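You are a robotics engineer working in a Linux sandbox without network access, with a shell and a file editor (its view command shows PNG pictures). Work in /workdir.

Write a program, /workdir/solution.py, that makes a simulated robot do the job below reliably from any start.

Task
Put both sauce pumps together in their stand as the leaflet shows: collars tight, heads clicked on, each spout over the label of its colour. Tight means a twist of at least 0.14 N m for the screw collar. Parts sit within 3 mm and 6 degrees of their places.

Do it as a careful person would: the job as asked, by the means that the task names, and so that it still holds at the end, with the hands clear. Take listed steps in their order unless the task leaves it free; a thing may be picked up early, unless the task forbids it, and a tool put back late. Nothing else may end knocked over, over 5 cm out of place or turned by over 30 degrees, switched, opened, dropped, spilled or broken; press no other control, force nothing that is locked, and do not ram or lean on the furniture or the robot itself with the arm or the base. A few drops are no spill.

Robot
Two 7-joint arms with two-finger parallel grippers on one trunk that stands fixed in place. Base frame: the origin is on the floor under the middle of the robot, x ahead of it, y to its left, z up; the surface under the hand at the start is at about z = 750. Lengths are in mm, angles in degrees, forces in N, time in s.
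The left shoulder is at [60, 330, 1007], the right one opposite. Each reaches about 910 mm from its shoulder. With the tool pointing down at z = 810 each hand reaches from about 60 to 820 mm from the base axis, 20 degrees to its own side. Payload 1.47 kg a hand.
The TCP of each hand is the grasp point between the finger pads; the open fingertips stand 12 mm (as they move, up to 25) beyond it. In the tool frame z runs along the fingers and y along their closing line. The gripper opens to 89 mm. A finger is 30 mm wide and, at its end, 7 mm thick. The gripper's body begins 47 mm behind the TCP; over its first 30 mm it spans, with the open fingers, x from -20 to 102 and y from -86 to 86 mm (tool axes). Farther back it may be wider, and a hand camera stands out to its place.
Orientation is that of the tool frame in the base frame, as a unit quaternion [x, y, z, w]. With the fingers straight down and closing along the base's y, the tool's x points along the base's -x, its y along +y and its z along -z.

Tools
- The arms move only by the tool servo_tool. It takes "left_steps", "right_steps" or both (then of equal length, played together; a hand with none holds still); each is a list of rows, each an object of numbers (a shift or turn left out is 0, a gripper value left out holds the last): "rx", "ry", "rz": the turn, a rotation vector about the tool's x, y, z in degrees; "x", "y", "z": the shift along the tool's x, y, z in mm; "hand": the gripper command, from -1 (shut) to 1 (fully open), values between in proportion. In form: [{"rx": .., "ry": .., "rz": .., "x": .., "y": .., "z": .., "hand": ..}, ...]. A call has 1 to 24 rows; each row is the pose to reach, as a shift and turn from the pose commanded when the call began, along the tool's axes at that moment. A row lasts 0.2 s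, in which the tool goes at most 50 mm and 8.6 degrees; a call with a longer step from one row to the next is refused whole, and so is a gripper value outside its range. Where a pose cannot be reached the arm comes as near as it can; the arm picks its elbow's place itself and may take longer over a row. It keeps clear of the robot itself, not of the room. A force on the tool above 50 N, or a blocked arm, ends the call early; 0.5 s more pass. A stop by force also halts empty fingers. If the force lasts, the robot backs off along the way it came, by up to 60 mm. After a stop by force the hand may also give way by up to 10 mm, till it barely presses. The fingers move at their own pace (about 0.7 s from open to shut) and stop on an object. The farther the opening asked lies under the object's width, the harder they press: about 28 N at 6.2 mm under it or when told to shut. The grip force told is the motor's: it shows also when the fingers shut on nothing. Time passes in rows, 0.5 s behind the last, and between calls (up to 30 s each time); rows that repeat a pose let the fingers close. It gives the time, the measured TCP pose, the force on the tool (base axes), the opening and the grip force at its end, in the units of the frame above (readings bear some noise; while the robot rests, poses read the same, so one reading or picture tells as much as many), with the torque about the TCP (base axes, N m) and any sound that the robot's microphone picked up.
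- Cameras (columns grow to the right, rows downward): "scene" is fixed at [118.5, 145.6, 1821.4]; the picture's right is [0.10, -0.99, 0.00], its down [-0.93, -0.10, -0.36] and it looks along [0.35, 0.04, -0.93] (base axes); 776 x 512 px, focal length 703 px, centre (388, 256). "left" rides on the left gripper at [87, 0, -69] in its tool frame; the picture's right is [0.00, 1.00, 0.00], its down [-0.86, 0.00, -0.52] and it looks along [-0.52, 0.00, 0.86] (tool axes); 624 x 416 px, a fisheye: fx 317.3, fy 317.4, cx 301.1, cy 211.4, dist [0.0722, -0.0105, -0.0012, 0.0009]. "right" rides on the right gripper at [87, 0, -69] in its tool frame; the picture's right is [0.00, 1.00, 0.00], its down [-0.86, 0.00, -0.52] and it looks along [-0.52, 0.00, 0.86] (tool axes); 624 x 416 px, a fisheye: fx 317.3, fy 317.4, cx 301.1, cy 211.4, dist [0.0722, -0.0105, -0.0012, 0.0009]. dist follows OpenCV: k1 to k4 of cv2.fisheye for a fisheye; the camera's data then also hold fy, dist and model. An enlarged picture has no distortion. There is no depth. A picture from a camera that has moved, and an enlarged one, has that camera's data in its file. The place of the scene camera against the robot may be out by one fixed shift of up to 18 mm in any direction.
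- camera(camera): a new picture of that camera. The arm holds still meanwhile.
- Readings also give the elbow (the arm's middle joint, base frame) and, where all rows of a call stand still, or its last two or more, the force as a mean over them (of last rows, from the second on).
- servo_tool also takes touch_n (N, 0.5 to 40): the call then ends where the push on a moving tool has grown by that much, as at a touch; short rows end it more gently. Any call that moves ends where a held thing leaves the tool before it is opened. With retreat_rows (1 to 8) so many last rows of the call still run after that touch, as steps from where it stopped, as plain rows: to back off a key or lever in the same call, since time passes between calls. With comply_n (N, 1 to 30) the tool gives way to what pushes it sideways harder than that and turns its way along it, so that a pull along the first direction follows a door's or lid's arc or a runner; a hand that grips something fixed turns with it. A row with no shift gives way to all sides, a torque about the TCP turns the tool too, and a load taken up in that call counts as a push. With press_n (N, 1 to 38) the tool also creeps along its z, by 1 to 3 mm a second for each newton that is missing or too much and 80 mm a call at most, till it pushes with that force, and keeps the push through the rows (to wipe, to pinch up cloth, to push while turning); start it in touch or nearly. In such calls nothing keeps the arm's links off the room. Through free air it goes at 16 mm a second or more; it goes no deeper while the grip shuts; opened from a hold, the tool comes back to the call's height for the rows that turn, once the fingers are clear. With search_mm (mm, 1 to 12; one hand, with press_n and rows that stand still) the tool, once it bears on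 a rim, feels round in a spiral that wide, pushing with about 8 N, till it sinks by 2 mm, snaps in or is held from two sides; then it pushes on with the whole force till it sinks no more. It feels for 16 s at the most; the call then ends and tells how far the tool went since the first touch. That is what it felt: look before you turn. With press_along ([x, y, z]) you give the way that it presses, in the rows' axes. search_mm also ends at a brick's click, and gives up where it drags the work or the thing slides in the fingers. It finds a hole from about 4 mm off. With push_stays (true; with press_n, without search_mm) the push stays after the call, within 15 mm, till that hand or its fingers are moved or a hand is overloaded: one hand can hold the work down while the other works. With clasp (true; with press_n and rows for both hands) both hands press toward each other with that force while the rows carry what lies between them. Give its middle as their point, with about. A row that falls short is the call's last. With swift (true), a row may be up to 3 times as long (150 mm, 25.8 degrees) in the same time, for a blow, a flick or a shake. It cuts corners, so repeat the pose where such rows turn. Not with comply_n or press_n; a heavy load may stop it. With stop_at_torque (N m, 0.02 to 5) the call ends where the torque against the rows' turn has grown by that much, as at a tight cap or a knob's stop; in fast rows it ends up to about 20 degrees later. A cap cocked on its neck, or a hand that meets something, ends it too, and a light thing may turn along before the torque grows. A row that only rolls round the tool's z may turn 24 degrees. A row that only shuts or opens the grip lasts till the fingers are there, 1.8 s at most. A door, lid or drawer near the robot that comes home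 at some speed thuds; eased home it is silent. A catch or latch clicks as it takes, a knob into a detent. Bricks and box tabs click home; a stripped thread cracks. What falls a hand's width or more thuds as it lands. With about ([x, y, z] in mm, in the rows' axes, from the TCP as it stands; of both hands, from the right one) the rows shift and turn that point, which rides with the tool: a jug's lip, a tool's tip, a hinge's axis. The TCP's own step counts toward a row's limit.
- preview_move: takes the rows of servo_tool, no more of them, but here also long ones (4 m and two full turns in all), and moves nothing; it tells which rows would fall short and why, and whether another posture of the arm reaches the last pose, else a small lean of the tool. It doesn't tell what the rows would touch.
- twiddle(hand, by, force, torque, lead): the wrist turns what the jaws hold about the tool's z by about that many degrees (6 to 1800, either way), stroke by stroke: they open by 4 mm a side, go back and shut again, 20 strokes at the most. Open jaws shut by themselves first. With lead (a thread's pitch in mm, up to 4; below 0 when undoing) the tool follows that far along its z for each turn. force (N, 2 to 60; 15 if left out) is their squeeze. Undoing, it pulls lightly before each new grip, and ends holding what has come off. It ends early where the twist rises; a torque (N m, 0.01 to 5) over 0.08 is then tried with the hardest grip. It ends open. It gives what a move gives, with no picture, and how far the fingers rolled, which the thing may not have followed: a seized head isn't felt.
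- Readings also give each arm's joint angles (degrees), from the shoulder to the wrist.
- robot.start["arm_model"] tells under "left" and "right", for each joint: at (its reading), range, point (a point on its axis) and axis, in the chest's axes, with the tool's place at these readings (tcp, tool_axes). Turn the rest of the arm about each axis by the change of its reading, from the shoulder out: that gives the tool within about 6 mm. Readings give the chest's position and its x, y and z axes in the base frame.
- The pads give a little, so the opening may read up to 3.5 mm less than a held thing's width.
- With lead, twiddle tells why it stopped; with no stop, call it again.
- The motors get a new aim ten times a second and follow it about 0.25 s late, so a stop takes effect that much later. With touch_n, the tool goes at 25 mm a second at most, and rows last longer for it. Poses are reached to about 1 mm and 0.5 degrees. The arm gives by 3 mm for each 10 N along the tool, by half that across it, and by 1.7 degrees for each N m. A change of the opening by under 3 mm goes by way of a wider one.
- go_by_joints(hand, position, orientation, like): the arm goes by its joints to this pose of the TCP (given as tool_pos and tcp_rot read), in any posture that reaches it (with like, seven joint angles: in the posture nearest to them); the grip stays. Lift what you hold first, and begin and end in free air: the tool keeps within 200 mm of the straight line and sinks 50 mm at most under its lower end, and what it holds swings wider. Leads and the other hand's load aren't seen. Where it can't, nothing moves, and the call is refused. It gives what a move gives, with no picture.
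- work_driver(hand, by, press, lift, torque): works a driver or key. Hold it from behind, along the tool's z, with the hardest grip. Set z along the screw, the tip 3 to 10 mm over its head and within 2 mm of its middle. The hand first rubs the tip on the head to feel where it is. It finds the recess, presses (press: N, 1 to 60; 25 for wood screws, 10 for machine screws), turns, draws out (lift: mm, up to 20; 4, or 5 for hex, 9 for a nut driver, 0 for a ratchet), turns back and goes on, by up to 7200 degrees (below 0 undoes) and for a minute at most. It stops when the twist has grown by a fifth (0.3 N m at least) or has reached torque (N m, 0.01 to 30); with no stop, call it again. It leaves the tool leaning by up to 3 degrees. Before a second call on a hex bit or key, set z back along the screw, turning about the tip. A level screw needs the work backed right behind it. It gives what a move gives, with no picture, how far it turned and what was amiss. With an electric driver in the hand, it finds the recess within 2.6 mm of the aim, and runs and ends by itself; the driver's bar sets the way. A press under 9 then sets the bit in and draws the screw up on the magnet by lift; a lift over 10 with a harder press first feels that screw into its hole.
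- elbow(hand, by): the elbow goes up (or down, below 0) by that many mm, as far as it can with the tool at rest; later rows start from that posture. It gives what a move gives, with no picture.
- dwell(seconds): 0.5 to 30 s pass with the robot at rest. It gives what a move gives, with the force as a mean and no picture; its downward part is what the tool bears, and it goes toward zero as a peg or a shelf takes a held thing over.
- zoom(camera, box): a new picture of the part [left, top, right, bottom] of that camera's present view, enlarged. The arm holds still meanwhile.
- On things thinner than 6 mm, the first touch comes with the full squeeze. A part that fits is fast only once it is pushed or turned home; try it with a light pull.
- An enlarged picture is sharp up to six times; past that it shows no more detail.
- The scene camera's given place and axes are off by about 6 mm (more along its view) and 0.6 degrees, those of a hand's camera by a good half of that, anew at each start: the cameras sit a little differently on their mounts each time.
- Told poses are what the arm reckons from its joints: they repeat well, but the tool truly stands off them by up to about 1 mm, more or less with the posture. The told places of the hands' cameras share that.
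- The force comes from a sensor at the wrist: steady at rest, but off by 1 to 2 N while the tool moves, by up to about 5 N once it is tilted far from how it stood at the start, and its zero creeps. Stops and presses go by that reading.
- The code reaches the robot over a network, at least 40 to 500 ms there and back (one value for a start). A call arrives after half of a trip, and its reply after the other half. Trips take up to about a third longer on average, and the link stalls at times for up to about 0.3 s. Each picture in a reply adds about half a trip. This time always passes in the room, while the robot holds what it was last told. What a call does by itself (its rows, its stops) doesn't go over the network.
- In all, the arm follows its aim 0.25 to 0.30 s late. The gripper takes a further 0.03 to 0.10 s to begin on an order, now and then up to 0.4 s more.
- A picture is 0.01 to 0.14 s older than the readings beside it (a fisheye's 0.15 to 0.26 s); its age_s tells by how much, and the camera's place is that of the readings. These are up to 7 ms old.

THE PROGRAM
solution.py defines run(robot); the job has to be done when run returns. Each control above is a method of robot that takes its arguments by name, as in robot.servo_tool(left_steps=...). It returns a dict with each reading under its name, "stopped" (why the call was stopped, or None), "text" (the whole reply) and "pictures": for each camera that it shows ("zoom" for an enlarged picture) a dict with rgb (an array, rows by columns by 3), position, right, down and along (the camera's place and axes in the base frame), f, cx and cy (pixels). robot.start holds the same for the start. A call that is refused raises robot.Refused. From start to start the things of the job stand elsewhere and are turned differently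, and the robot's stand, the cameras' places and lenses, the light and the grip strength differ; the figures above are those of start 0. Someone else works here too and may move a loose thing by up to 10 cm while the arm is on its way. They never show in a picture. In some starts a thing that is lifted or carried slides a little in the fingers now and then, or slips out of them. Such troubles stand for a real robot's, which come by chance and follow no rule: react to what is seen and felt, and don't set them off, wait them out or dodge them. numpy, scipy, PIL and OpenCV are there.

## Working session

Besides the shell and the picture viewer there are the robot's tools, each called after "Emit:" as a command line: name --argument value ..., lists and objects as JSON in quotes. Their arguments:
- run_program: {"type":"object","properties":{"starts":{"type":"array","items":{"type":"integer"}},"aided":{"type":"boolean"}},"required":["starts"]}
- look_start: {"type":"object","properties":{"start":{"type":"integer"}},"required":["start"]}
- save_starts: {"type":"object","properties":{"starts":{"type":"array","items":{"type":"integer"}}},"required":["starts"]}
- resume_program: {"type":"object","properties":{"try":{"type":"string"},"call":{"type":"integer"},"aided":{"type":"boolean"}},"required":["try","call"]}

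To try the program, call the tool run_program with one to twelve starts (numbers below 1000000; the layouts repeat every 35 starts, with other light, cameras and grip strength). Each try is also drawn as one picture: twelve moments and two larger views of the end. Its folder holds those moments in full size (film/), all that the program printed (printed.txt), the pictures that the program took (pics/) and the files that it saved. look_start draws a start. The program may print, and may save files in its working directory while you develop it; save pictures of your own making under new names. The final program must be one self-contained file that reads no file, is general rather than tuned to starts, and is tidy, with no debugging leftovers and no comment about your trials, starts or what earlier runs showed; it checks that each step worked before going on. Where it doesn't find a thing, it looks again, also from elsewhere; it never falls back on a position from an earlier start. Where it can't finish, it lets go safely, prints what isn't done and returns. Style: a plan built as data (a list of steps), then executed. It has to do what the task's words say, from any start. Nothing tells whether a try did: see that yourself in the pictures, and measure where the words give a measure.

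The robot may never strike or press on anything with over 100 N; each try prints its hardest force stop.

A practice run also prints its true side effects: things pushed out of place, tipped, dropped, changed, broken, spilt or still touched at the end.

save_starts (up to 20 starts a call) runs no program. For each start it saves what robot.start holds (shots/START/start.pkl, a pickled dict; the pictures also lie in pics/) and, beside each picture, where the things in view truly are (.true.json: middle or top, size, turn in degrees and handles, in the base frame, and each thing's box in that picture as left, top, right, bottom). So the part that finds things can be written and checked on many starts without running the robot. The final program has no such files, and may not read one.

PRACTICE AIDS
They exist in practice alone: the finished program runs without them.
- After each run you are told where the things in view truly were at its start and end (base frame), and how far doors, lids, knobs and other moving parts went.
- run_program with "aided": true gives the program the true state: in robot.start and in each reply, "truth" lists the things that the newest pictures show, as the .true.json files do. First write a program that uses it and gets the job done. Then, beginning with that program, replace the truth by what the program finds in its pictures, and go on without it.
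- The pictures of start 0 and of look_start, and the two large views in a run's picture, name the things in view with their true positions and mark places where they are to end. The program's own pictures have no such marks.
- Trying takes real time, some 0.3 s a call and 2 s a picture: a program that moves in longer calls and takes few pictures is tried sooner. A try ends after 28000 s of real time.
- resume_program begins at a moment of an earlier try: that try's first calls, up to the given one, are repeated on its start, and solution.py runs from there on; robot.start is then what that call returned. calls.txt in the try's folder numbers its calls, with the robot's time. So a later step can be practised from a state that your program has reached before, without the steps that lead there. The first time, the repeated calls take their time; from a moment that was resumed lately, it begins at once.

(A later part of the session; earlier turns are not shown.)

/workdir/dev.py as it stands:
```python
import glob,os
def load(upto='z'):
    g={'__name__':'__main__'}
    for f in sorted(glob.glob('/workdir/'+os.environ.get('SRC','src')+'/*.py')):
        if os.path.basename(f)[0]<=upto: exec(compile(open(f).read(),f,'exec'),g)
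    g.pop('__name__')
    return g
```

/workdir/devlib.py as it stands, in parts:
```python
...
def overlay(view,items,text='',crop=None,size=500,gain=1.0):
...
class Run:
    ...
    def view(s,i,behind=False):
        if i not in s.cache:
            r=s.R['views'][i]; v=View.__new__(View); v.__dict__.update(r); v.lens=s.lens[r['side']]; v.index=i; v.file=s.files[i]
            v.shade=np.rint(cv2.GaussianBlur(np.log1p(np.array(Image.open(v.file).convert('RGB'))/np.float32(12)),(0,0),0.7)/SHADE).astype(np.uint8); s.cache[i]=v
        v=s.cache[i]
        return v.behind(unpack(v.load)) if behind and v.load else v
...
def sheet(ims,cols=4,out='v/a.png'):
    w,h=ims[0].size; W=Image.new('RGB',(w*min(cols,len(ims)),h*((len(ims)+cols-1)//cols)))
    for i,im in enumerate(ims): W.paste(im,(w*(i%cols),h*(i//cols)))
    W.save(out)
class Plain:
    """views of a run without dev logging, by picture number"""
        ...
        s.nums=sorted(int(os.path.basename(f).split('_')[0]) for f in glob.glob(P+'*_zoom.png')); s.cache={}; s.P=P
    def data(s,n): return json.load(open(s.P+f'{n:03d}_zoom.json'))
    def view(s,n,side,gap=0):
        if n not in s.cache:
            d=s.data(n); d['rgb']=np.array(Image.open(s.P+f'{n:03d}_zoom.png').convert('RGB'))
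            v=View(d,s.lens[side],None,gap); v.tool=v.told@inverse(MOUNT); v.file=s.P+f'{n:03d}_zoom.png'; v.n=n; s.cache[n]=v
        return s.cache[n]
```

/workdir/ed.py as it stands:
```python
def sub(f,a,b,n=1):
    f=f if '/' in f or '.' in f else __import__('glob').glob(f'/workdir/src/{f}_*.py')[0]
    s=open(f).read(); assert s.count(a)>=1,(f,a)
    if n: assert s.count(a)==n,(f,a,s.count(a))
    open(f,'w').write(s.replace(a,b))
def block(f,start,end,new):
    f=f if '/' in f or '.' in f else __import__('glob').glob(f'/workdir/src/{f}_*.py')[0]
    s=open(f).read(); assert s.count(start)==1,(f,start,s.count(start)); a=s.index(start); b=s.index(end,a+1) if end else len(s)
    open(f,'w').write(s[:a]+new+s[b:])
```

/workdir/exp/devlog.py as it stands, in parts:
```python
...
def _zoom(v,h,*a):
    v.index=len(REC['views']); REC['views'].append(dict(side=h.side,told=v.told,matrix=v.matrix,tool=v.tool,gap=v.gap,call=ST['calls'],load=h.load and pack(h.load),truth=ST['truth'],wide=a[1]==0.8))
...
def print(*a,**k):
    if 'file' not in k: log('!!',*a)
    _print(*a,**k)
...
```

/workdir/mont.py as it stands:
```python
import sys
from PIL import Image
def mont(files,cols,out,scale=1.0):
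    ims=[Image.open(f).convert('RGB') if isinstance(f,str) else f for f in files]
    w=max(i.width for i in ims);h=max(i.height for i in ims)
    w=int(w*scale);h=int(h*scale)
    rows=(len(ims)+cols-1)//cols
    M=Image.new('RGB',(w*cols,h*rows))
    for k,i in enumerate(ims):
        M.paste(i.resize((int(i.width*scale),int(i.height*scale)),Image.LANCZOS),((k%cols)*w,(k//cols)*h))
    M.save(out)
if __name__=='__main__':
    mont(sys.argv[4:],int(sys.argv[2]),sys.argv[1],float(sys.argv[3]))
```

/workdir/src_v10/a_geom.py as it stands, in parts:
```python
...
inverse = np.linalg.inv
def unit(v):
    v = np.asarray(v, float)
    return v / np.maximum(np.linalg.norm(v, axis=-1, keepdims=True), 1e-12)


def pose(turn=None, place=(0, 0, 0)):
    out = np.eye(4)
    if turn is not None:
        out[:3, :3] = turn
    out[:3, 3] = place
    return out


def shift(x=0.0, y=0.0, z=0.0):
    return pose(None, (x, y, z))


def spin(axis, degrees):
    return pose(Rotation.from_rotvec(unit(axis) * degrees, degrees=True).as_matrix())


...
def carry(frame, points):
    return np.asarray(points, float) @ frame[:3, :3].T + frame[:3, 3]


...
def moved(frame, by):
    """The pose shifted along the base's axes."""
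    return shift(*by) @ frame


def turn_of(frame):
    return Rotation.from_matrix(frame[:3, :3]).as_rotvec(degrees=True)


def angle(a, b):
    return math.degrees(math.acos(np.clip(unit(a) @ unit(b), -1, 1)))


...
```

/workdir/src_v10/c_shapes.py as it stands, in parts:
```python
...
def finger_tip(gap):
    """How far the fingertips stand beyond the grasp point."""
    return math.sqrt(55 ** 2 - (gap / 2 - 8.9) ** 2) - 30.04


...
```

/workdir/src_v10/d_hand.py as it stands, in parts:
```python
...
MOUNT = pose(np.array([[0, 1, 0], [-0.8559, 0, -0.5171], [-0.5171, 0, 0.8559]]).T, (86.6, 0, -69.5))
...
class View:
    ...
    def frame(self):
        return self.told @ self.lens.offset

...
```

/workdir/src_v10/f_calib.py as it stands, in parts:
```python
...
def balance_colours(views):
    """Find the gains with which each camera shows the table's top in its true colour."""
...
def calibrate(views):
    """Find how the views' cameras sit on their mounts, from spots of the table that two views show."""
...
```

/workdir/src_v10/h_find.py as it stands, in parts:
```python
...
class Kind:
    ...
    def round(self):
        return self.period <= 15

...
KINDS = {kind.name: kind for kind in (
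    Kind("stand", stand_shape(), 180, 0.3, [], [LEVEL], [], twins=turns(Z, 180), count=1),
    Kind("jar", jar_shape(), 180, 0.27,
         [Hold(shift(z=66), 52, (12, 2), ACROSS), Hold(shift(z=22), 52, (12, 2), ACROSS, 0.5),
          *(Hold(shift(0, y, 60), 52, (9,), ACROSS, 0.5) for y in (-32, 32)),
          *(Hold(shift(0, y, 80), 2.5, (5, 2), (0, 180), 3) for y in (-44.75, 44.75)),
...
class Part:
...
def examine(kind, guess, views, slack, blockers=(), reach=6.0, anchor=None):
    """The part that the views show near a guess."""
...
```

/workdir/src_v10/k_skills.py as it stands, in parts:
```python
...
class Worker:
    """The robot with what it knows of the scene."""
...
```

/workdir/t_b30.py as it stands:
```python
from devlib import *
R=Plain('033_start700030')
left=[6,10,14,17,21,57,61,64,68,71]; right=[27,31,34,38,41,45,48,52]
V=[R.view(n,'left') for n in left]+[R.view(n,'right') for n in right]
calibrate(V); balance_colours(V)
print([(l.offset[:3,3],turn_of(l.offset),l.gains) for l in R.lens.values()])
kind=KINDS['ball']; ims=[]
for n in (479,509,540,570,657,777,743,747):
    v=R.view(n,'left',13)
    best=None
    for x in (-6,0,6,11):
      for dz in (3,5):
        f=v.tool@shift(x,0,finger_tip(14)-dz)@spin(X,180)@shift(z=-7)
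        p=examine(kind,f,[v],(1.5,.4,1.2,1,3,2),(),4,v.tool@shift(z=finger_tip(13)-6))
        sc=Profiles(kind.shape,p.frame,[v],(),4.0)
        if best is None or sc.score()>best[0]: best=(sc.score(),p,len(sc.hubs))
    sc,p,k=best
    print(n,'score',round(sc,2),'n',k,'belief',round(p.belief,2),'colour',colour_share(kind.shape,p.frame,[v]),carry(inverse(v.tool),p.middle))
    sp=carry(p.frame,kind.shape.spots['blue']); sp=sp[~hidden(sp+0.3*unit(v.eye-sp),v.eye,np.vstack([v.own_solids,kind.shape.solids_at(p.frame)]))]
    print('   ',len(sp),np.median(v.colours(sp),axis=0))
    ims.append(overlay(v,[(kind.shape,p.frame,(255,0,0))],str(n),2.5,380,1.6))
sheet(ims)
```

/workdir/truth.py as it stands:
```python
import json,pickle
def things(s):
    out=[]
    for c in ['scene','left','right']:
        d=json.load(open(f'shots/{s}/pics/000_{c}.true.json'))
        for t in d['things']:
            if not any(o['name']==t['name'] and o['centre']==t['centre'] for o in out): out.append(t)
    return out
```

View /workdir/v/a.png

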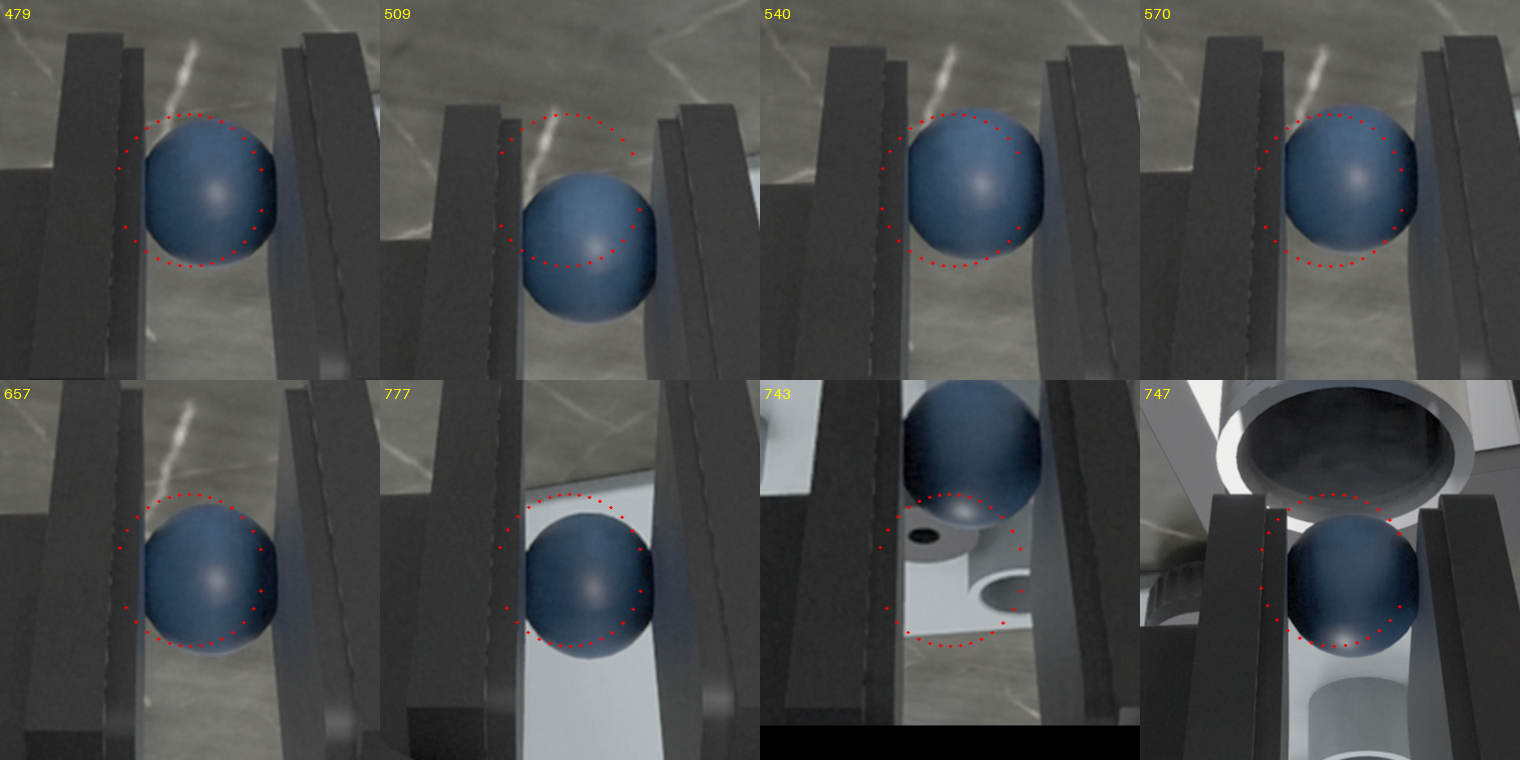

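Emit:
save_starts --starts '[700030,700015]'

```text
shots/700030: start.pkl, pics/000_scene.true.json, pics/000_right.true.json, pics/000_left.true.json
shots/700015: start.pkl, pics/000_scene.true.json, pics/000_right.true.json, pics/000_left.true.json
```

```bash
cd /workdir && export OMP_NUM_THREADS=1 OPENBLAS_NUM_THREADS=1 PYTHONPATH=.:$PYTHONPATH; sed -n 125,258p src/d_hand.py; python3 - <<'E'
from devlib import *
for s in (700030,700015,0,1,2):
    st=pickle.load(open(f'shots/{s}/start.pkl','rb'))
    for side in('left','right'):
        d=st['pictures'][side]; cam=pose(np.array([d['right'],d['down'],d['along']]).T,d['position'])
        tool=pose(Rotation.from_quat(st[side+'_tcp_rot']).as_matrix(),st[side+'_tool_pos'])
        m=inverse(MOUNT)@inverse(tool)@cam
        print(s,side,(inverse(tool)@cam)[:3,3],turn_of(m))
E
```

```text
    def read(self, reply):
        def value(name):
            return np.array(reply[f"{self.side}_{name}"], float)

        self.pose = pose(Rotation.from_quat(value("tcp_rot")).as_matrix(), value("tool_pos"))
        self.joints, self.force, self.moment = value("joint angles"), value("contact_force"), value("moment")
        self.gap, self.squeeze = float(value("finger_gap")), float(value("grip_force"))
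        return reply

    def bearing(self, place):
        """The direction and level distance of a place from the shoulder."""
        x, y = place[:2] - self.chain.shoulder[:2]
        return math.degrees(math.atan2(y, x)), math.hypot(x, y)

    @property
    def held(self):
        """The load's pose in the base frame."""
        return self.pose @ self.load.frame

    @property
    def body(self):
        """The corners of the gripper and its load, in the tool's frame."""
        return np.vstack([gripper_shape(18).corners] + ([self.load.corners] if self.load else []))

    def stretch(self, tools, lift=0.0):
        """How far from the shoulder the wrist joint has to be at the least, with the tool so much higher."""
        way = tools[..., :3, 3] + np.multiply.outer(lift, Z) - WRIST * tools[..., :3, 2] - self.chain.shoulder
        along = np.sum(way * tools[..., :3, 2], axis=-1)
        return np.hypot(along, np.linalg.norm(np.cross(way, tools[..., :3, 2]), axis=-1) - CRANK)

    def above(self, tool, floor):
        """The pose raised till the gripper and its load clear a height, and drawn in to stay within reach."""
        tool = moved(tool, max(0, floor - carry(tool, self.body)[:, 2].min()) * Z)
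        inward = unit((self.chain.shoulder - carry(tool, -WRIST * Z)) * (1, 1, 0))
        for _ in range(4):
            tool = moved(tool, max(0, self.stretch(tool) - REACH + 6) * inward)
        return tool

    def checked(self, reply, may_stop=False):
        """Take in the reply to a move."""
        gap, stopped = self.gap, self.read(reply)["stopped"] or ""
        if self.load and ("left the tool" in stopped or self.gap < least_gap(max(gap, self.load.width))):
            name, self.load = self.load.kind.name, None
            raise Trouble(f"the {name} slipped out of the fingers", self.pose[:3, 3])
        if stopped and not may_stop:
            raise Trouble(f"the {self.side} arm was stopped: {stopped}", self.pose[:3, 3])
        return reply

    def servo(self, rows, **options):
        return self.checked(self.robot.servo_tool(**{f"{self.side}_steps": rows}, **options), bool(options))

    def rest(self, seconds=0.5):
        return self.checked(self.robot.dwell(seconds=seconds))

    def grip(self, gap):
        return self.servo([{"hand": float(np.clip(2 * gap / OPEN_GAP - 1, -1, 1))}])

    def follow(self, path, **options):
        """Go through poses, a row each where they lie near enough together."""
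        path = [step for start, end in zip([self.pose, *path], path) for step in straight(start, end, 45, 7.5)]
        for first in range(0, len(path), 24):
            steps = inverse(self.pose) @ np.array(path[first:first + 24])
            rows = [dict(zip(ROW, map(float, (*step[:3, 3], *turn_of(step))))) for step in steps]
            reply = self.servo(rows, **options)
            if reply["stopped"] or self.miss(path[:first + 24][-1]) > 4:
                break
        return reply

    def miss(self, target):
        """How far the tool is from a pose, a degree counting as a millimetre."""
        step = inverse(self.pose) @ target
        return np.linalg.norm([*step[:3, 3], *turn_of(step)])

    def glide(self, target, pace=30.0, **options):
        """Go in a straight line."""
        return self.follow(straight(self.pose, target, pace), **options)

    def arc(self, joints, pace):
        """The poses, a row apart, on the way that turns all joints evenly."""
        frames = self.chain.forward(np.linspace(self.joints, joints, 160))[0]
        frames[:, :3, 3] += np.outer(np.linspace(1, 0, 160), self.pose[:3, 3] - frames[0, :3, 3])
        turns = Rotation.from_matrix(frames[:, :3, :3])
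        effort = np.maximum(np.linalg.norm(np.diff(frames[:, :3, 3], axis=0), axis=1) / pace,
                            np.degrees((turns[:-1].inv() * turns[1:]).magnitude()) / TURN_PACE)
        marks = np.linspace(0, effort.sum(), math.ceil(effort.sum()) + 2)[1:]
        return frames[np.minimum(np.searchsorted(np.cumsum(effort), marks) + 1, 159)]

    def jump(self, target, joints):
        """Go by the joints; tells whether the robot found a way."""
        try:
            self.checked(self.robot.go_by_joints(
                hand=self.side, position=[float(v) for v in target[:3, 3]],
                orientation=[float(v) for v in Rotation.from_matrix(target[:3, :3]).as_quat()],
                like=[float(v) for v in joints]))
        except self.robot.Refused:
            return False
        return True

    def zoom(self, centre, half):
        self.rest()
        self.tare = self.force
        reply = self.robot.zoom(camera=self.side, box=self.lens.box(centre, half))
        return View(reply["pictures"]["zoom"], self.lens, self.pose, self.gap)

    def look_at(self, points, margin=0.0):
        """An enlarged picture that takes in the points."""
        local = carry(inverse(self.pose @ MOUNT @ self.lens.offset), points).reshape(-1, 3)
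        tangents = local[:, :2] / local[:, 2:]
        low, high = tangents.min(axis=0), tangents.max(axis=0)
        return self.zoom((low + high) / 2, max((high - low).max() / 2 + margin / local[:, 2].min(), 0.16))


ROW = ("x", "y", "z", "rx", "ry", "rz")
TURN_PACE = 7.0


def least_gap(width):
    """The least opening that the fingers may read with something this wide between them."""
    return max(width - 5, 0.4 * width)


def straight(start, target, pace, turn_pace=TURN_PACE):
    """The poses, a row apart, on the straight way between two."""
    step = inverse(start) @ target
    six = np.array([*step[:3, 3], *turn_of(step)])
    count = math.ceil(max(np.linalg.norm(six[:3]) / pace, np.linalg.norm(six[3:]) / turn_pace, 1))
    return [start @ nudge(six * k / count) for k in range(1, count + 1)]


def camera_pose(eye, yaw, pitch):
    """The tool's pose that puts the camera at the eye."""
    tool = tool_pose((0, 0, 0), yaw, pitch)
    return moved(tool, eye - (tool @ MOUNT)[:3, 3])
700030 left [ 87.58  -0.67 -69.95] [0.02 0.05 0.05]
700030 right [ 86.76  -0.23 -69.57] [ 0.09 -0.03  0.05]
700015 left [ 86.1   0.7 -70.2] [-0.03  0.01  0.05]
700015 right [ 86.4    0.48 -69.5 ] [ 0.02 -0.01  0.07]
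0 left [ 87.1    0.47 -69.7 ] [-0.02 -0.02 -0.02]
0 right [ 86.76   0.2  -69.17] [ 0.05  0.   -0.02]
1 left [ 86.8    0.23 -70.  ] [ 0.01 -0.01  0.05]
1 right [ 87.    0.3 -69.2] [ 0.01 -0.05  0.12]
2 left [ 85.74   0.   -70.23] [-0.08 -0.03  0.05]
2 right [ 86.5   0.1 -69.3] [ 0.   -0.06  0.04]
```

```bash
cd /workdir && export OMP_NUM_THREADS=1 OPENBLAS_NUM_THREADS=1 PYTHONPATH=.:$PYTHONPATH; python3 - <<'E'
from ed import *
sub('devlib.py',"v.tool=v.told@inverse(MOUNT); v.file","v.tool=v.told@inverse(s.mount(side)); v.file")
sub('devlib.py',"    def data(s,n):","""    def mount(s,side):
        f=f"shots/{s.name.split('start')[1]}/start.pkl"
        if not os.path.exists(f): return MOUNT
        if side not in s.cache:
            st=pickle.load(open(f,'rb')); d=st['pictures'][side]; cam=pose(Rotation.from_matrix(np.array([d['right'],d['down'],d['along']]).T).as_matrix(),d['position'])
            m=inverse(pose(Rotation.from_quat(st[side+'_tcp_rot']).as_matrix(),st[side+'_tool_pos']))@cam; s.cache[side]=m
        return s.cache[side]
    def data(s,n):""")
E
sed -i 's/for x in (-6,0,6,11):/for x in (-11,-6,0,6,11):/; s/ims.append(overlay(v,\[(kind.shape,p.frame,(255,0,0))\]/q=examine(kind,p.frame,[v],(1.5,1.5,1.2,1,3,2),(),4,v.tool@shift(z=finger_tip(13)-6)); print("   free y",carry(inverse(v.tool),q.middle),q.belief); ims.append(overlay(v,[(kind.shape,p.frame,(255,0,0)),(kind.shape,q.frame,(0,255,0))]/' t_b30.py; python3 t_b30.py
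```

```text
[(array([-1.69,  0.35,  2.88]), array([ 0.23, -0.28,  0.19]), array([1.19, 1.19, 1.23])), (array([-0.1 , -1.65,  6.13]), array([-0.26,  0.12, -0.46]), array([1.04, 1.06, 1.11]))]
479 score 0.39 n 28 belief 1.31 colour 0.6785714285714286 [-0.38 -0.01 21.69]
    28 [26.39 39.53 55.1 ]
   free y [-0.74  1.03 21.44] 1.8579677141831807
509 score 0.25 n 28 belief 0.84 colour 0.7857142857142857 [ 0.52  0.1  22.22]
    28 [31.56 46.14 64.61]
   free y [ 0.5   1.2  22.18] 2.1797198019670234
540 score 0.16 n 28 belief 0.54 colour 0.6785714285714286 [ 0.6  -0.03 22.3 ]
    28 [35.98 53.15 69.06]
   free y [ 1.06  1.27 22.54] 2.486098538216403
570 score 0.32 n 28 belief 1.07 colour 0.6785714285714286 [ 0.52  0.06 22.23]
    28 [32.75 47.25 62.7 ]
   free y [ 0.58  1.23 22.24] 2.432529756564928
657 score 0.17 n 29 belief 0.57 colour 0.6785714285714286 [-5.94  0.02 21.96]
    28 [27.36 43.99 58.13]
   free y [-6.35  1.18 21.66] 2.1883525729115996
777 score 0.27 n 28 belief 0.89 colour 0.6785714285714286 [-10.74   0.12  22.08]
    28 [28.09 42.65 63.26]
   free y [-10.64   1.14  22.12] 2.900409187436785
743 score 0.23 n 28 belief 0.75 colour 0.6666666666666666 [ 6.31  0.06 22.09]
    27 [24.39 38.24 56.81]
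   free y [ 6.56  1.19 22.2 ] 2.0958655411546645
747 score 0.22 n 27 belief 0.74 colour 0.5769230769230769 [10.52  0.02 19.66]
    26 [19.96 30.57 46.37]
   free y [10.02  1.17 19.35] 1.1710765722090832
```

View /workdir/v/a.png

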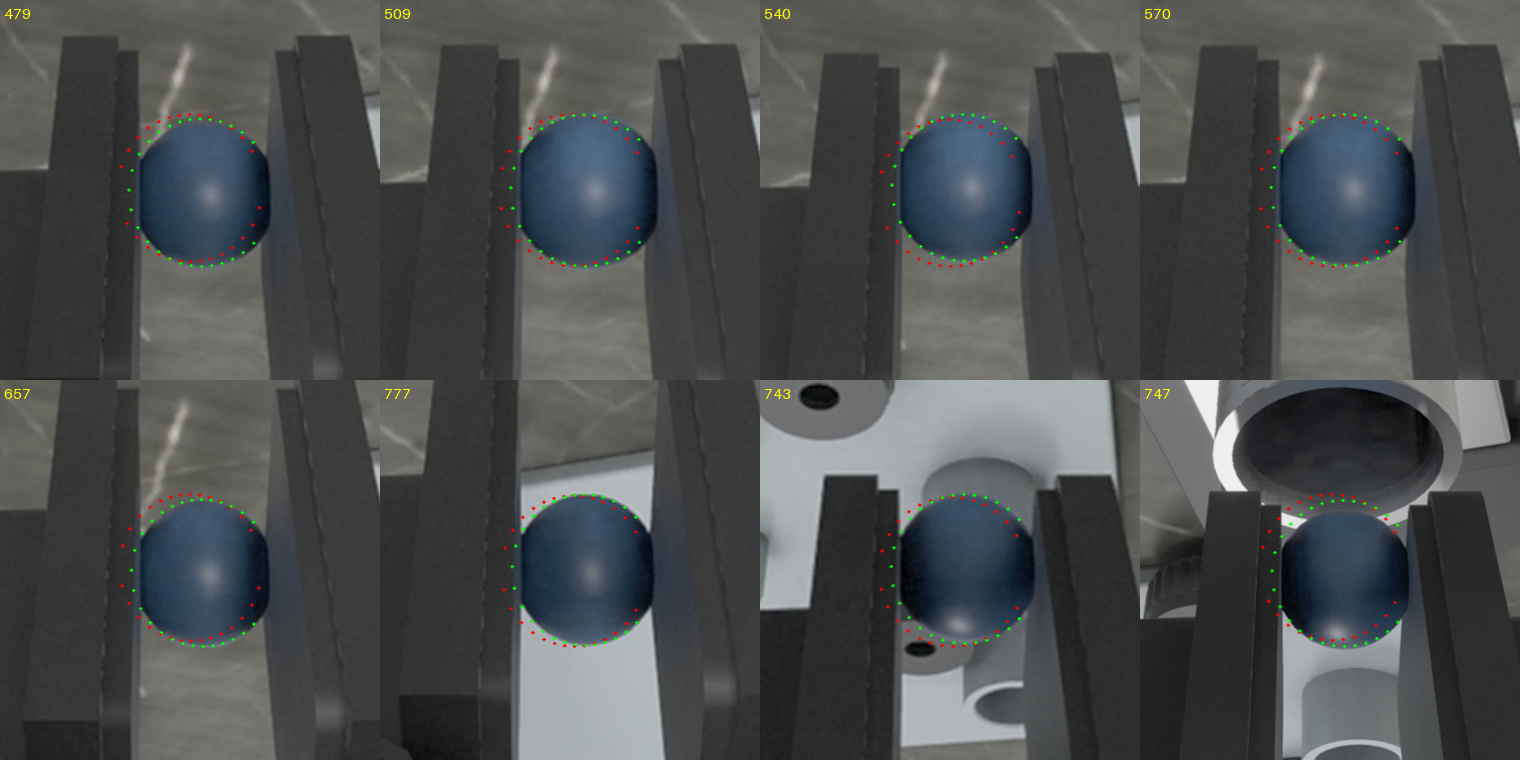

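```bash
cd /workdir && export OMP_NUM_THREADS=1 OPENBLAS_NUM_THREADS=1 PYTHONPATH=.:$PYTHONPATH; sed -n 255,300p runs/033_start700030/calls.txt | tr '\n' ';'; python3 - <<'E'
from devlib import *
R=Plain('033_start700030')
z=[l.split() for l in open('runs/033_start700030/calls.txt') if 'zoom' in l]
print()
for n,c in zip(R.nums,z):
    if 285<n<402: print(n,c[:2],R.data(n)['position'],R.data(n)['along'])
ims=[]
for n in (291,295,305,309,328,333,338,344,354,359,365,368,378,382,401,407):
    im=Image.open(R.P+f'{n:03d}_zoom.png').convert('RGB').resize((380,380)); ImageDraw.Draw(im).text((4,4),str(n),fill=(255,255,0),font_size=18); ims.append(im)
sheet(ims,4,'v/a.png')
E
```

```text
255 486.1 s zoom;256 488.6 s servo_tool;257 492.5 s go_by_joints;258 493.5 s servo_tool;259 494.6 s dwell;260 494.7 s zoom;261 498.5 s servo_tool;262 499.6 s dwell;263 499.7 s zoom;264 501.0 s servo_tool;265 503.8 s servo_tool;266 504.8 s servo_tool;267 506.0 s servo_tool;268 507.2 s servo_tool;269 508.6 s servo_tool;270 513.4 s servo_tool;271 514.6 s servo_tool;272 515.7 s dwell;273 515.8 s zoom;274 518.1 s servo_tool;275 520.9 s servo_tool;276 522.0 s dwell;277 522.1 s zoom;278 523.5 s servo_tool;279 526.5 s servo_tool;280 527.3 s servo_tool;281 528.8 s servo_tool;282 529.7 s servo_tool;283 531.1 s servo_tool;284 532.0 s servo_tool;285 534.6 s servo_tool;286 535.5 s servo_tool;287 537.1 s servo_tool;288 538.1 s servo_tool;289 539.6 s servo_tool;290 540.7 s servo_tool;291 543.0 s servo_tool;292 544.0 s servo_tool;293 545.7 s servo_tool;294 546.8 s dwell;295 546.9 s zoom;296 549.4 s servo_tool;297 550.8 s go_by_joints;298 551.8 s servo_tool;299 552.9 s dwell;300 553.0 s zoom;
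286 ['255', '486.1'] [598.8, 202.2, 1007.1] [-0.0155, 0.5174, -0.8556]
291 ['260', '494.7'] [475.9, 167.4, 1057.1] [-0.327, -0.393, -0.8595]
295 ['263', '499.7'] [478.7, 168.4, 979.8] [-0.3342, -0.4047, -0.8511]
305 ['273', '515.8'] [688.0, 265.1, 1105.2] [-0.045, 0.5183, -0.8539]
309 ['277', '522.1'] [687.5, 270.1, 1094.4] [0.005, -0.0076, -1.0]
328 ['295', '546.9'] [682.8, 309.0, 1062.9] [0.0106, -0.0048, -0.9999]
333 ['300', '553.0'] [695.7, 209.5, 1078.8] [-0.0549, 0.5215, -0.8515]
338 ['304', '557.2'] [772.5, 222.1, 1090.9] [-0.0385, 0.0982, -0.9944]
341 ['307', '560.3'] [785.0, 354.8, 1090.6] [-0.0572, 0.0918, -0.9942]
344 ['310', '566.3'] [660.7, 409.3, 1091.2] [-0.0426, -0.0989, -0.9941]
347 ['313', '568.9'] [571.7, 307.9, 1090.9] [-0.0562, -0.0916, -0.9942]
350 ['316', '574.4'] [640.8, 192.5, 1090.8] [-0.0298, 0.0989, -0.9946]
354 ['319', '586.3'] [654.3, 70.8, 1035.2] [0.2822, 0.4291, -0.8581]
359 ['324', '594.5'] [707.3, 297.0, 1032.5] [0.0609, -0.5082, -0.859]
365 ['329', '617.3'] [568.0, 248.8, 1055.6] [-0.2774, -0.4365, -0.8559]
368 ['332', '622.4'] [569.7, 249.0, 979.0] [-0.2738, -0.4419, -0.8543]
378 ['342', '638.0'] [698.6, 266.4, 1090.5] [-0.1863, 0.4831, -0.8555]
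382 ['346', '643.0'] [719.0, 215.9, 1052.6] [-0.1846, 0.4875, -0.8534]
401 ['364', '670.2'] [721.0, 221.0, 1029.4] [-0.2063, 0.4757, -0.8551]
```

View /workdir/v/a.png

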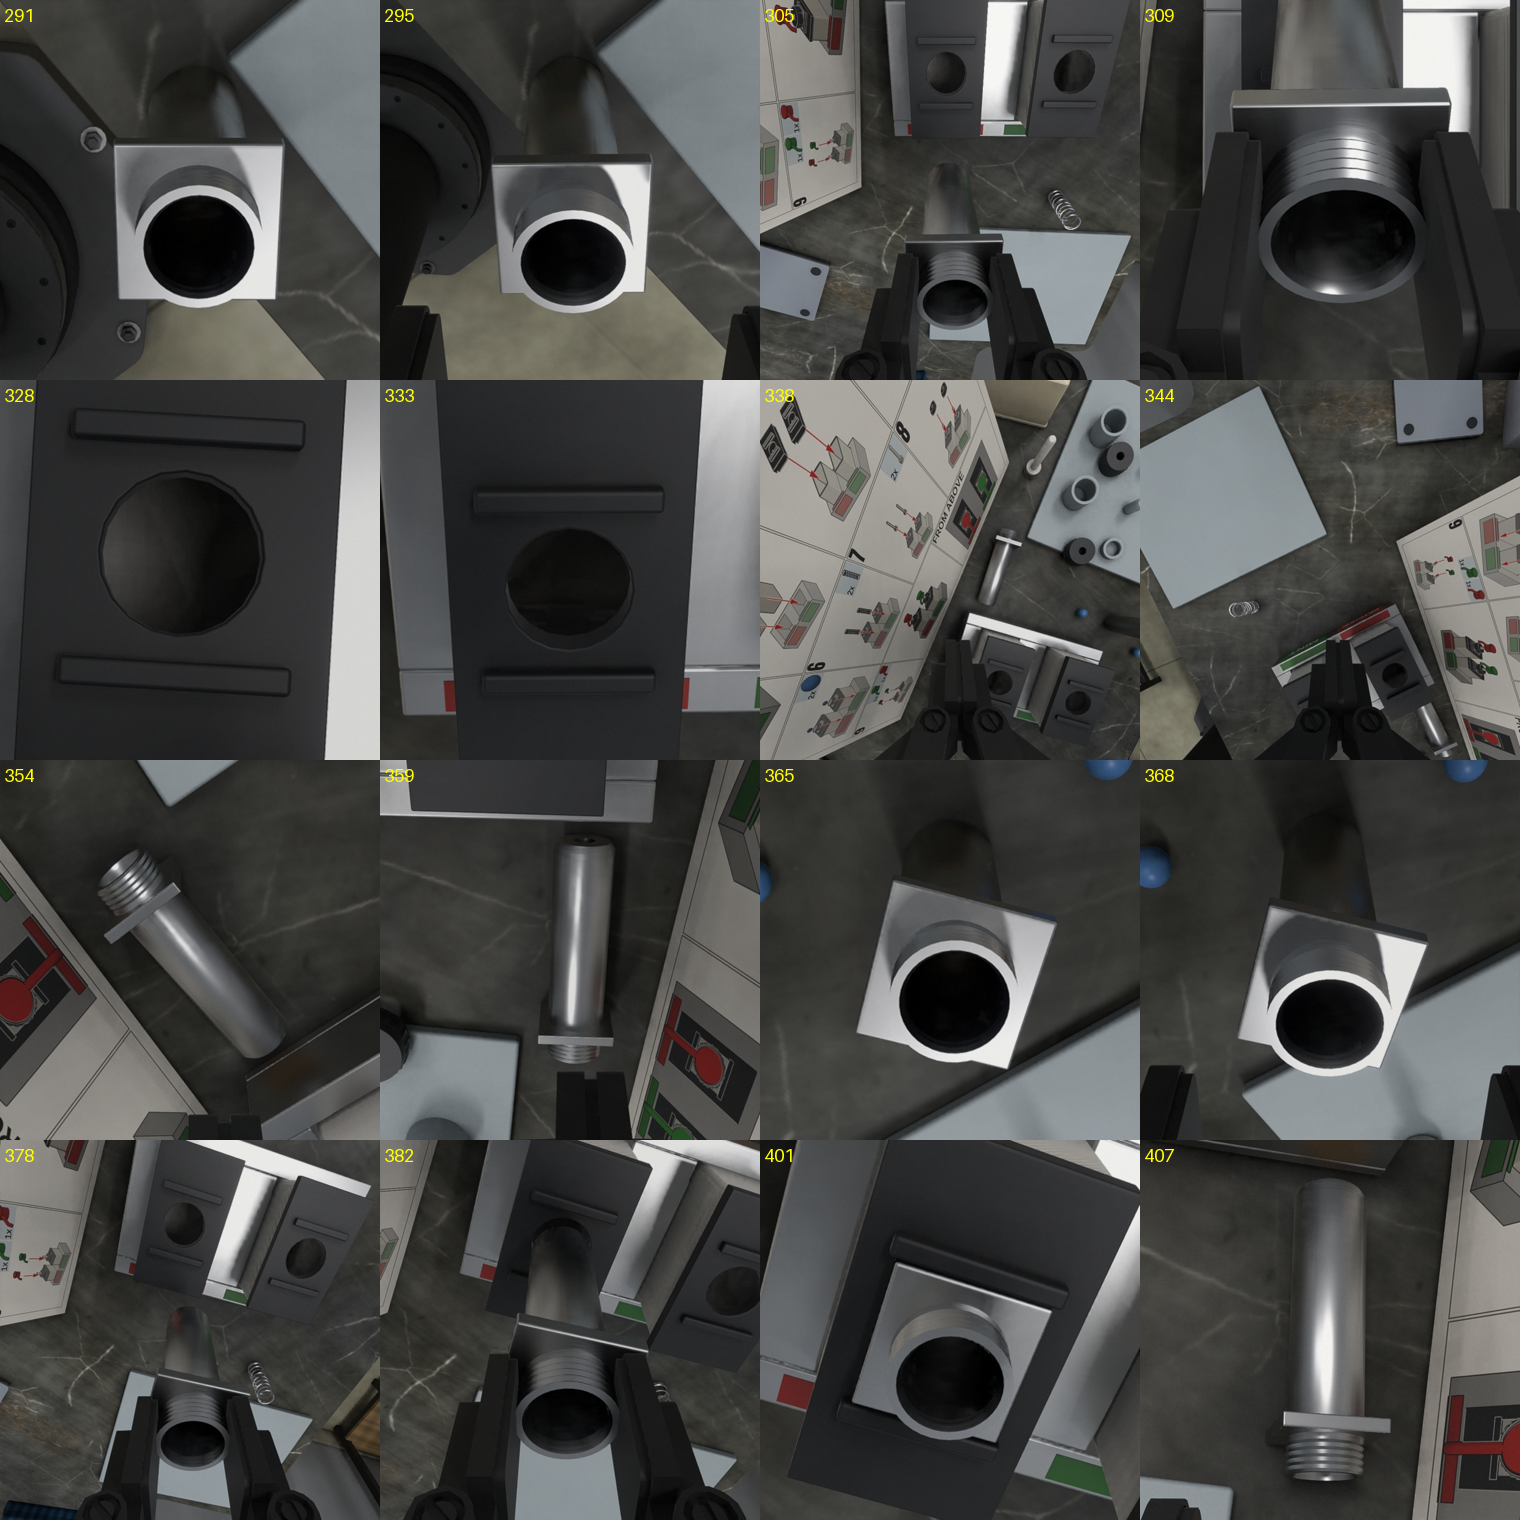

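```bash
cd /workdir && export OMP_NUM_THREADS=1 OPENBLAS_NUM_THREADS=1 PYTHONPATH=.:$PYTHONPATH; cat > t_held.py <<'E'
from devlib import *
import types
def refit(part,views,slack,anchor):
    return Worker.refit(None,part,views,slack,anchor,())
def track(kind,held,view,ys,verbose=False):
    tool,gap=view.tool,view.gap
    closing,slack=tool[:3,1],(1.5,ys,1.2,1,3,2)
    anchor=tool@shift(z=finger_tip(gap)-6)
    seen=refit(Part(kind,held),[view],slack,anchor); first=seen.belief
    slides=[moved(anchor@spin(Y,swing)@inverse(anchor)@held,-drop*unit(Z-closing[2]*closing)) for drop in (0,6,12,18,24) for swing in ((0,) if kind.name=='ball' else (-30,-15,0,15,30))]
    slid=max((examine(kind,f,[view],(2.5,ys,2.5,1,6,2),(),8,anchor) for f in slides),key=lambda p:p.belief)
    if slid.belief>1.2*seen.belief: seen=refit(slid,[view],slack,anchor)
    return seen,first,slid.belief
if __name__=='__main__':
    R=Plain('033_start700030')
    left=[6,10,14,17,21,57,61,64,68,71]; right=[27,31,34,38,41,45,48,52]
    V=[R.view(n,'left') for n in left]+[R.view(n,'right') for n in right]
    calibrate(V); balance_colours(V)
    kind=KINDS['barrel']; ims=[]
    for n in (305,309,378,382):
        v=R.view(n,'left',26.5); items=[]
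        for ys,col in((0.4,(255,0,0)),(1.2,(0,255,0))):
            best=None
            for yaw in ((0,) if n<370 else (-15,15)):
              for x in (0,-6,6):
                held=v.tool@shift(x,0,finger_tip(26.8)-5.5)@spin(X,180)@spin(Z,yaw)@shift(z=-100)
                p,a,b=track(kind,held,v,ys)
                print(n,ys,yaw,x,'first',round(a,2),'slid',round(b,2),'final',round(p.belief,2),'swing',round(angle(p.frame[:3,2],-v.tool[:3,2]),1),carry(inverse(v.tool)@p.frame,100*Z))
                if x==0 and(best is None or p.belief>best.belief): best=p
            items.append((kind.shape,best.frame,col))
        ims.append(overlay(v,items,str(n),1.3,400,1.6))
    sheet(ims)
E
python3 t_held.py
```

```text
305 0.4 0 0 first 1.61 slid 1.4 final 1.61 swing 3.3 [ 1.61  1.07 19.32]
305 0.4 0 -6 first 2.22 slid 1.9 final 2.22 swing 0.4 [ 0.6   1.02 20.65]
305 0.4 0 6 first 2.71 slid 1.63 final 2.71 swing 0.3 [ 1.8   1.17 19.35]
305 1.2 0 0 first 2.6 slid 2.61 final 2.6 swing 0.3 [ 1.29  1.19 19.86]
305 1.2 0 -6 first 1.58 slid 1.9 final 1.69 swing 31.4 [-2.12 -0.25 24.54]
305 1.2 0 6 first 1.49 slid 2.74 final 2.74 swing 0.4 [ 1.82  1.29 19.31]
309 0.4 0 0 first 2.57 slid 1.65 final 2.57 swing 1.5 [ 1.21  1.18 19.93]
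309 0.4 0 -6 first 0.8 slid 1.8 final 1.52 swing 31.5 [-1.73 -0.15 24.53]
309 0.4 0 6 first 2.77 slid 1.63 final 2.77 swing 1.3 [ 1.59  1.27 19.53]
309 1.2 0 0 first 2.39 slid 2.28 final 2.39 swing 1.2 [ 1.17  1.25 19.95]
309 1.2 0 -6 first 1.02 slid 1.9 final 1.83 swing 9.8 [-0.24  1.04 22.82]
309 1.2 0 6 first 2.71 slid 2.74 final 2.71 swing 0.5 [ 2.6   1.23 18.61]
378 0.4 -15 0 first 2.51 slid 1.5 final 2.51 swing 0.4 [ 1.98  1.29 19.73]
378 0.4 -15 -6 first 0.82 slid 1.47 final 1.44 swing 30.5 [-0.91  0.12 24.45]
378 0.4 -15 6 first 2.54 slid 1.58 final 2.54 swing 0.4 [ 2.4   1.27 19.27]
378 0.4 15 0 first 1.37 slid 0.76 final 1.37 swing 0.5 [ 1.67  1.14 20.01]
378 0.4 15 -6 first 1.19 slid 0.82 final 1.19 swing 0.8 [ 0.8   1.2  20.85]
378 0.4 15 6 first 1.56 slid 1.1 final 1.56 swing 1.0 [ 3.16  0.5  18.52]
378 1.2 -15 0 first 2.54 slid 2.57 final 2.54 swing 0.3 [ 1.76  1.37 19.91]
378 1.2 -15 -6 first 2.4 slid 1.51 final 2.4 swing 0.4 [ 1.42  1.35 20.35]
378 1.2 -15 6 first 2.43 slid 2.52 final 2.43 swing 0.4 [ 3.05  1.32 18.65]
378 1.2 15 0 first 2.59 slid 1.74 final 2.59 swing 0.3 [ 1.92  1.44 19.81]
378 1.2 15 -6 first 0.85 slid 1.08 final 1.65 swing 1.3 [-1.23  1.35 24.2 ]
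378 1.2 15 6 first 2.49 slid 1.6 final 2.49 swing 0.5 [ 3.01  1.31 18.65]
382 0.4 -15 0 first 2.22 slid 1.63 final 2.22 swing 2.5 [ 2.06  1.05 19.53]
382 0.4 -15 -6 first 0.93 slid 1.6 final 1.52 swing 30.6 [-0.82  0.23 24.46]
382 0.4 -15 6 first 2.57 slid 1.81 final 2.57 swing 0.4 [ 2.38  1.2  19.33]
382 0.4 15 0 first 1.73 slid 0.98 final 1.73 swing 0.3 [ 2.34  1.13 19.5 ]
382 0.4 15 -6 first 0.8 slid 0.97 final 1.42 swing 3.0 [-5.18  0.42 26.36]
382 0.4 15 6 first 1.77 slid 1.3 final 1.77 swing 1.9 [ 3.62  0.65 18.14]
382 1.2 -15 0 first 2.43 slid 2.49 final 2.43 swing 0.3 [ 1.76  1.29 19.94]
382 1.2 -15 -6 first 1.7 slid 1.59 final 1.7 swing 0.8 [-0.29  1.02 22.91]
382 1.2 -15 6 first 2.68 slid 2.56 final 2.68 swing 0.3 [ 2.32  1.32 19.38]
382 1.2 15 0 first 2.58 slid 1.85 final 2.58 swing 0.3 [ 1.96  1.36 19.77]
382 1.2 15 -6 first 1.21 slid 0.88 final 1.21 swing 1.0 [-1.15  1.06 24.09]
382 1.2 15 6 first 2.01 slid 1.86 final 2.01 swing 0.4 [ 3.09  1.31 18.76]
```

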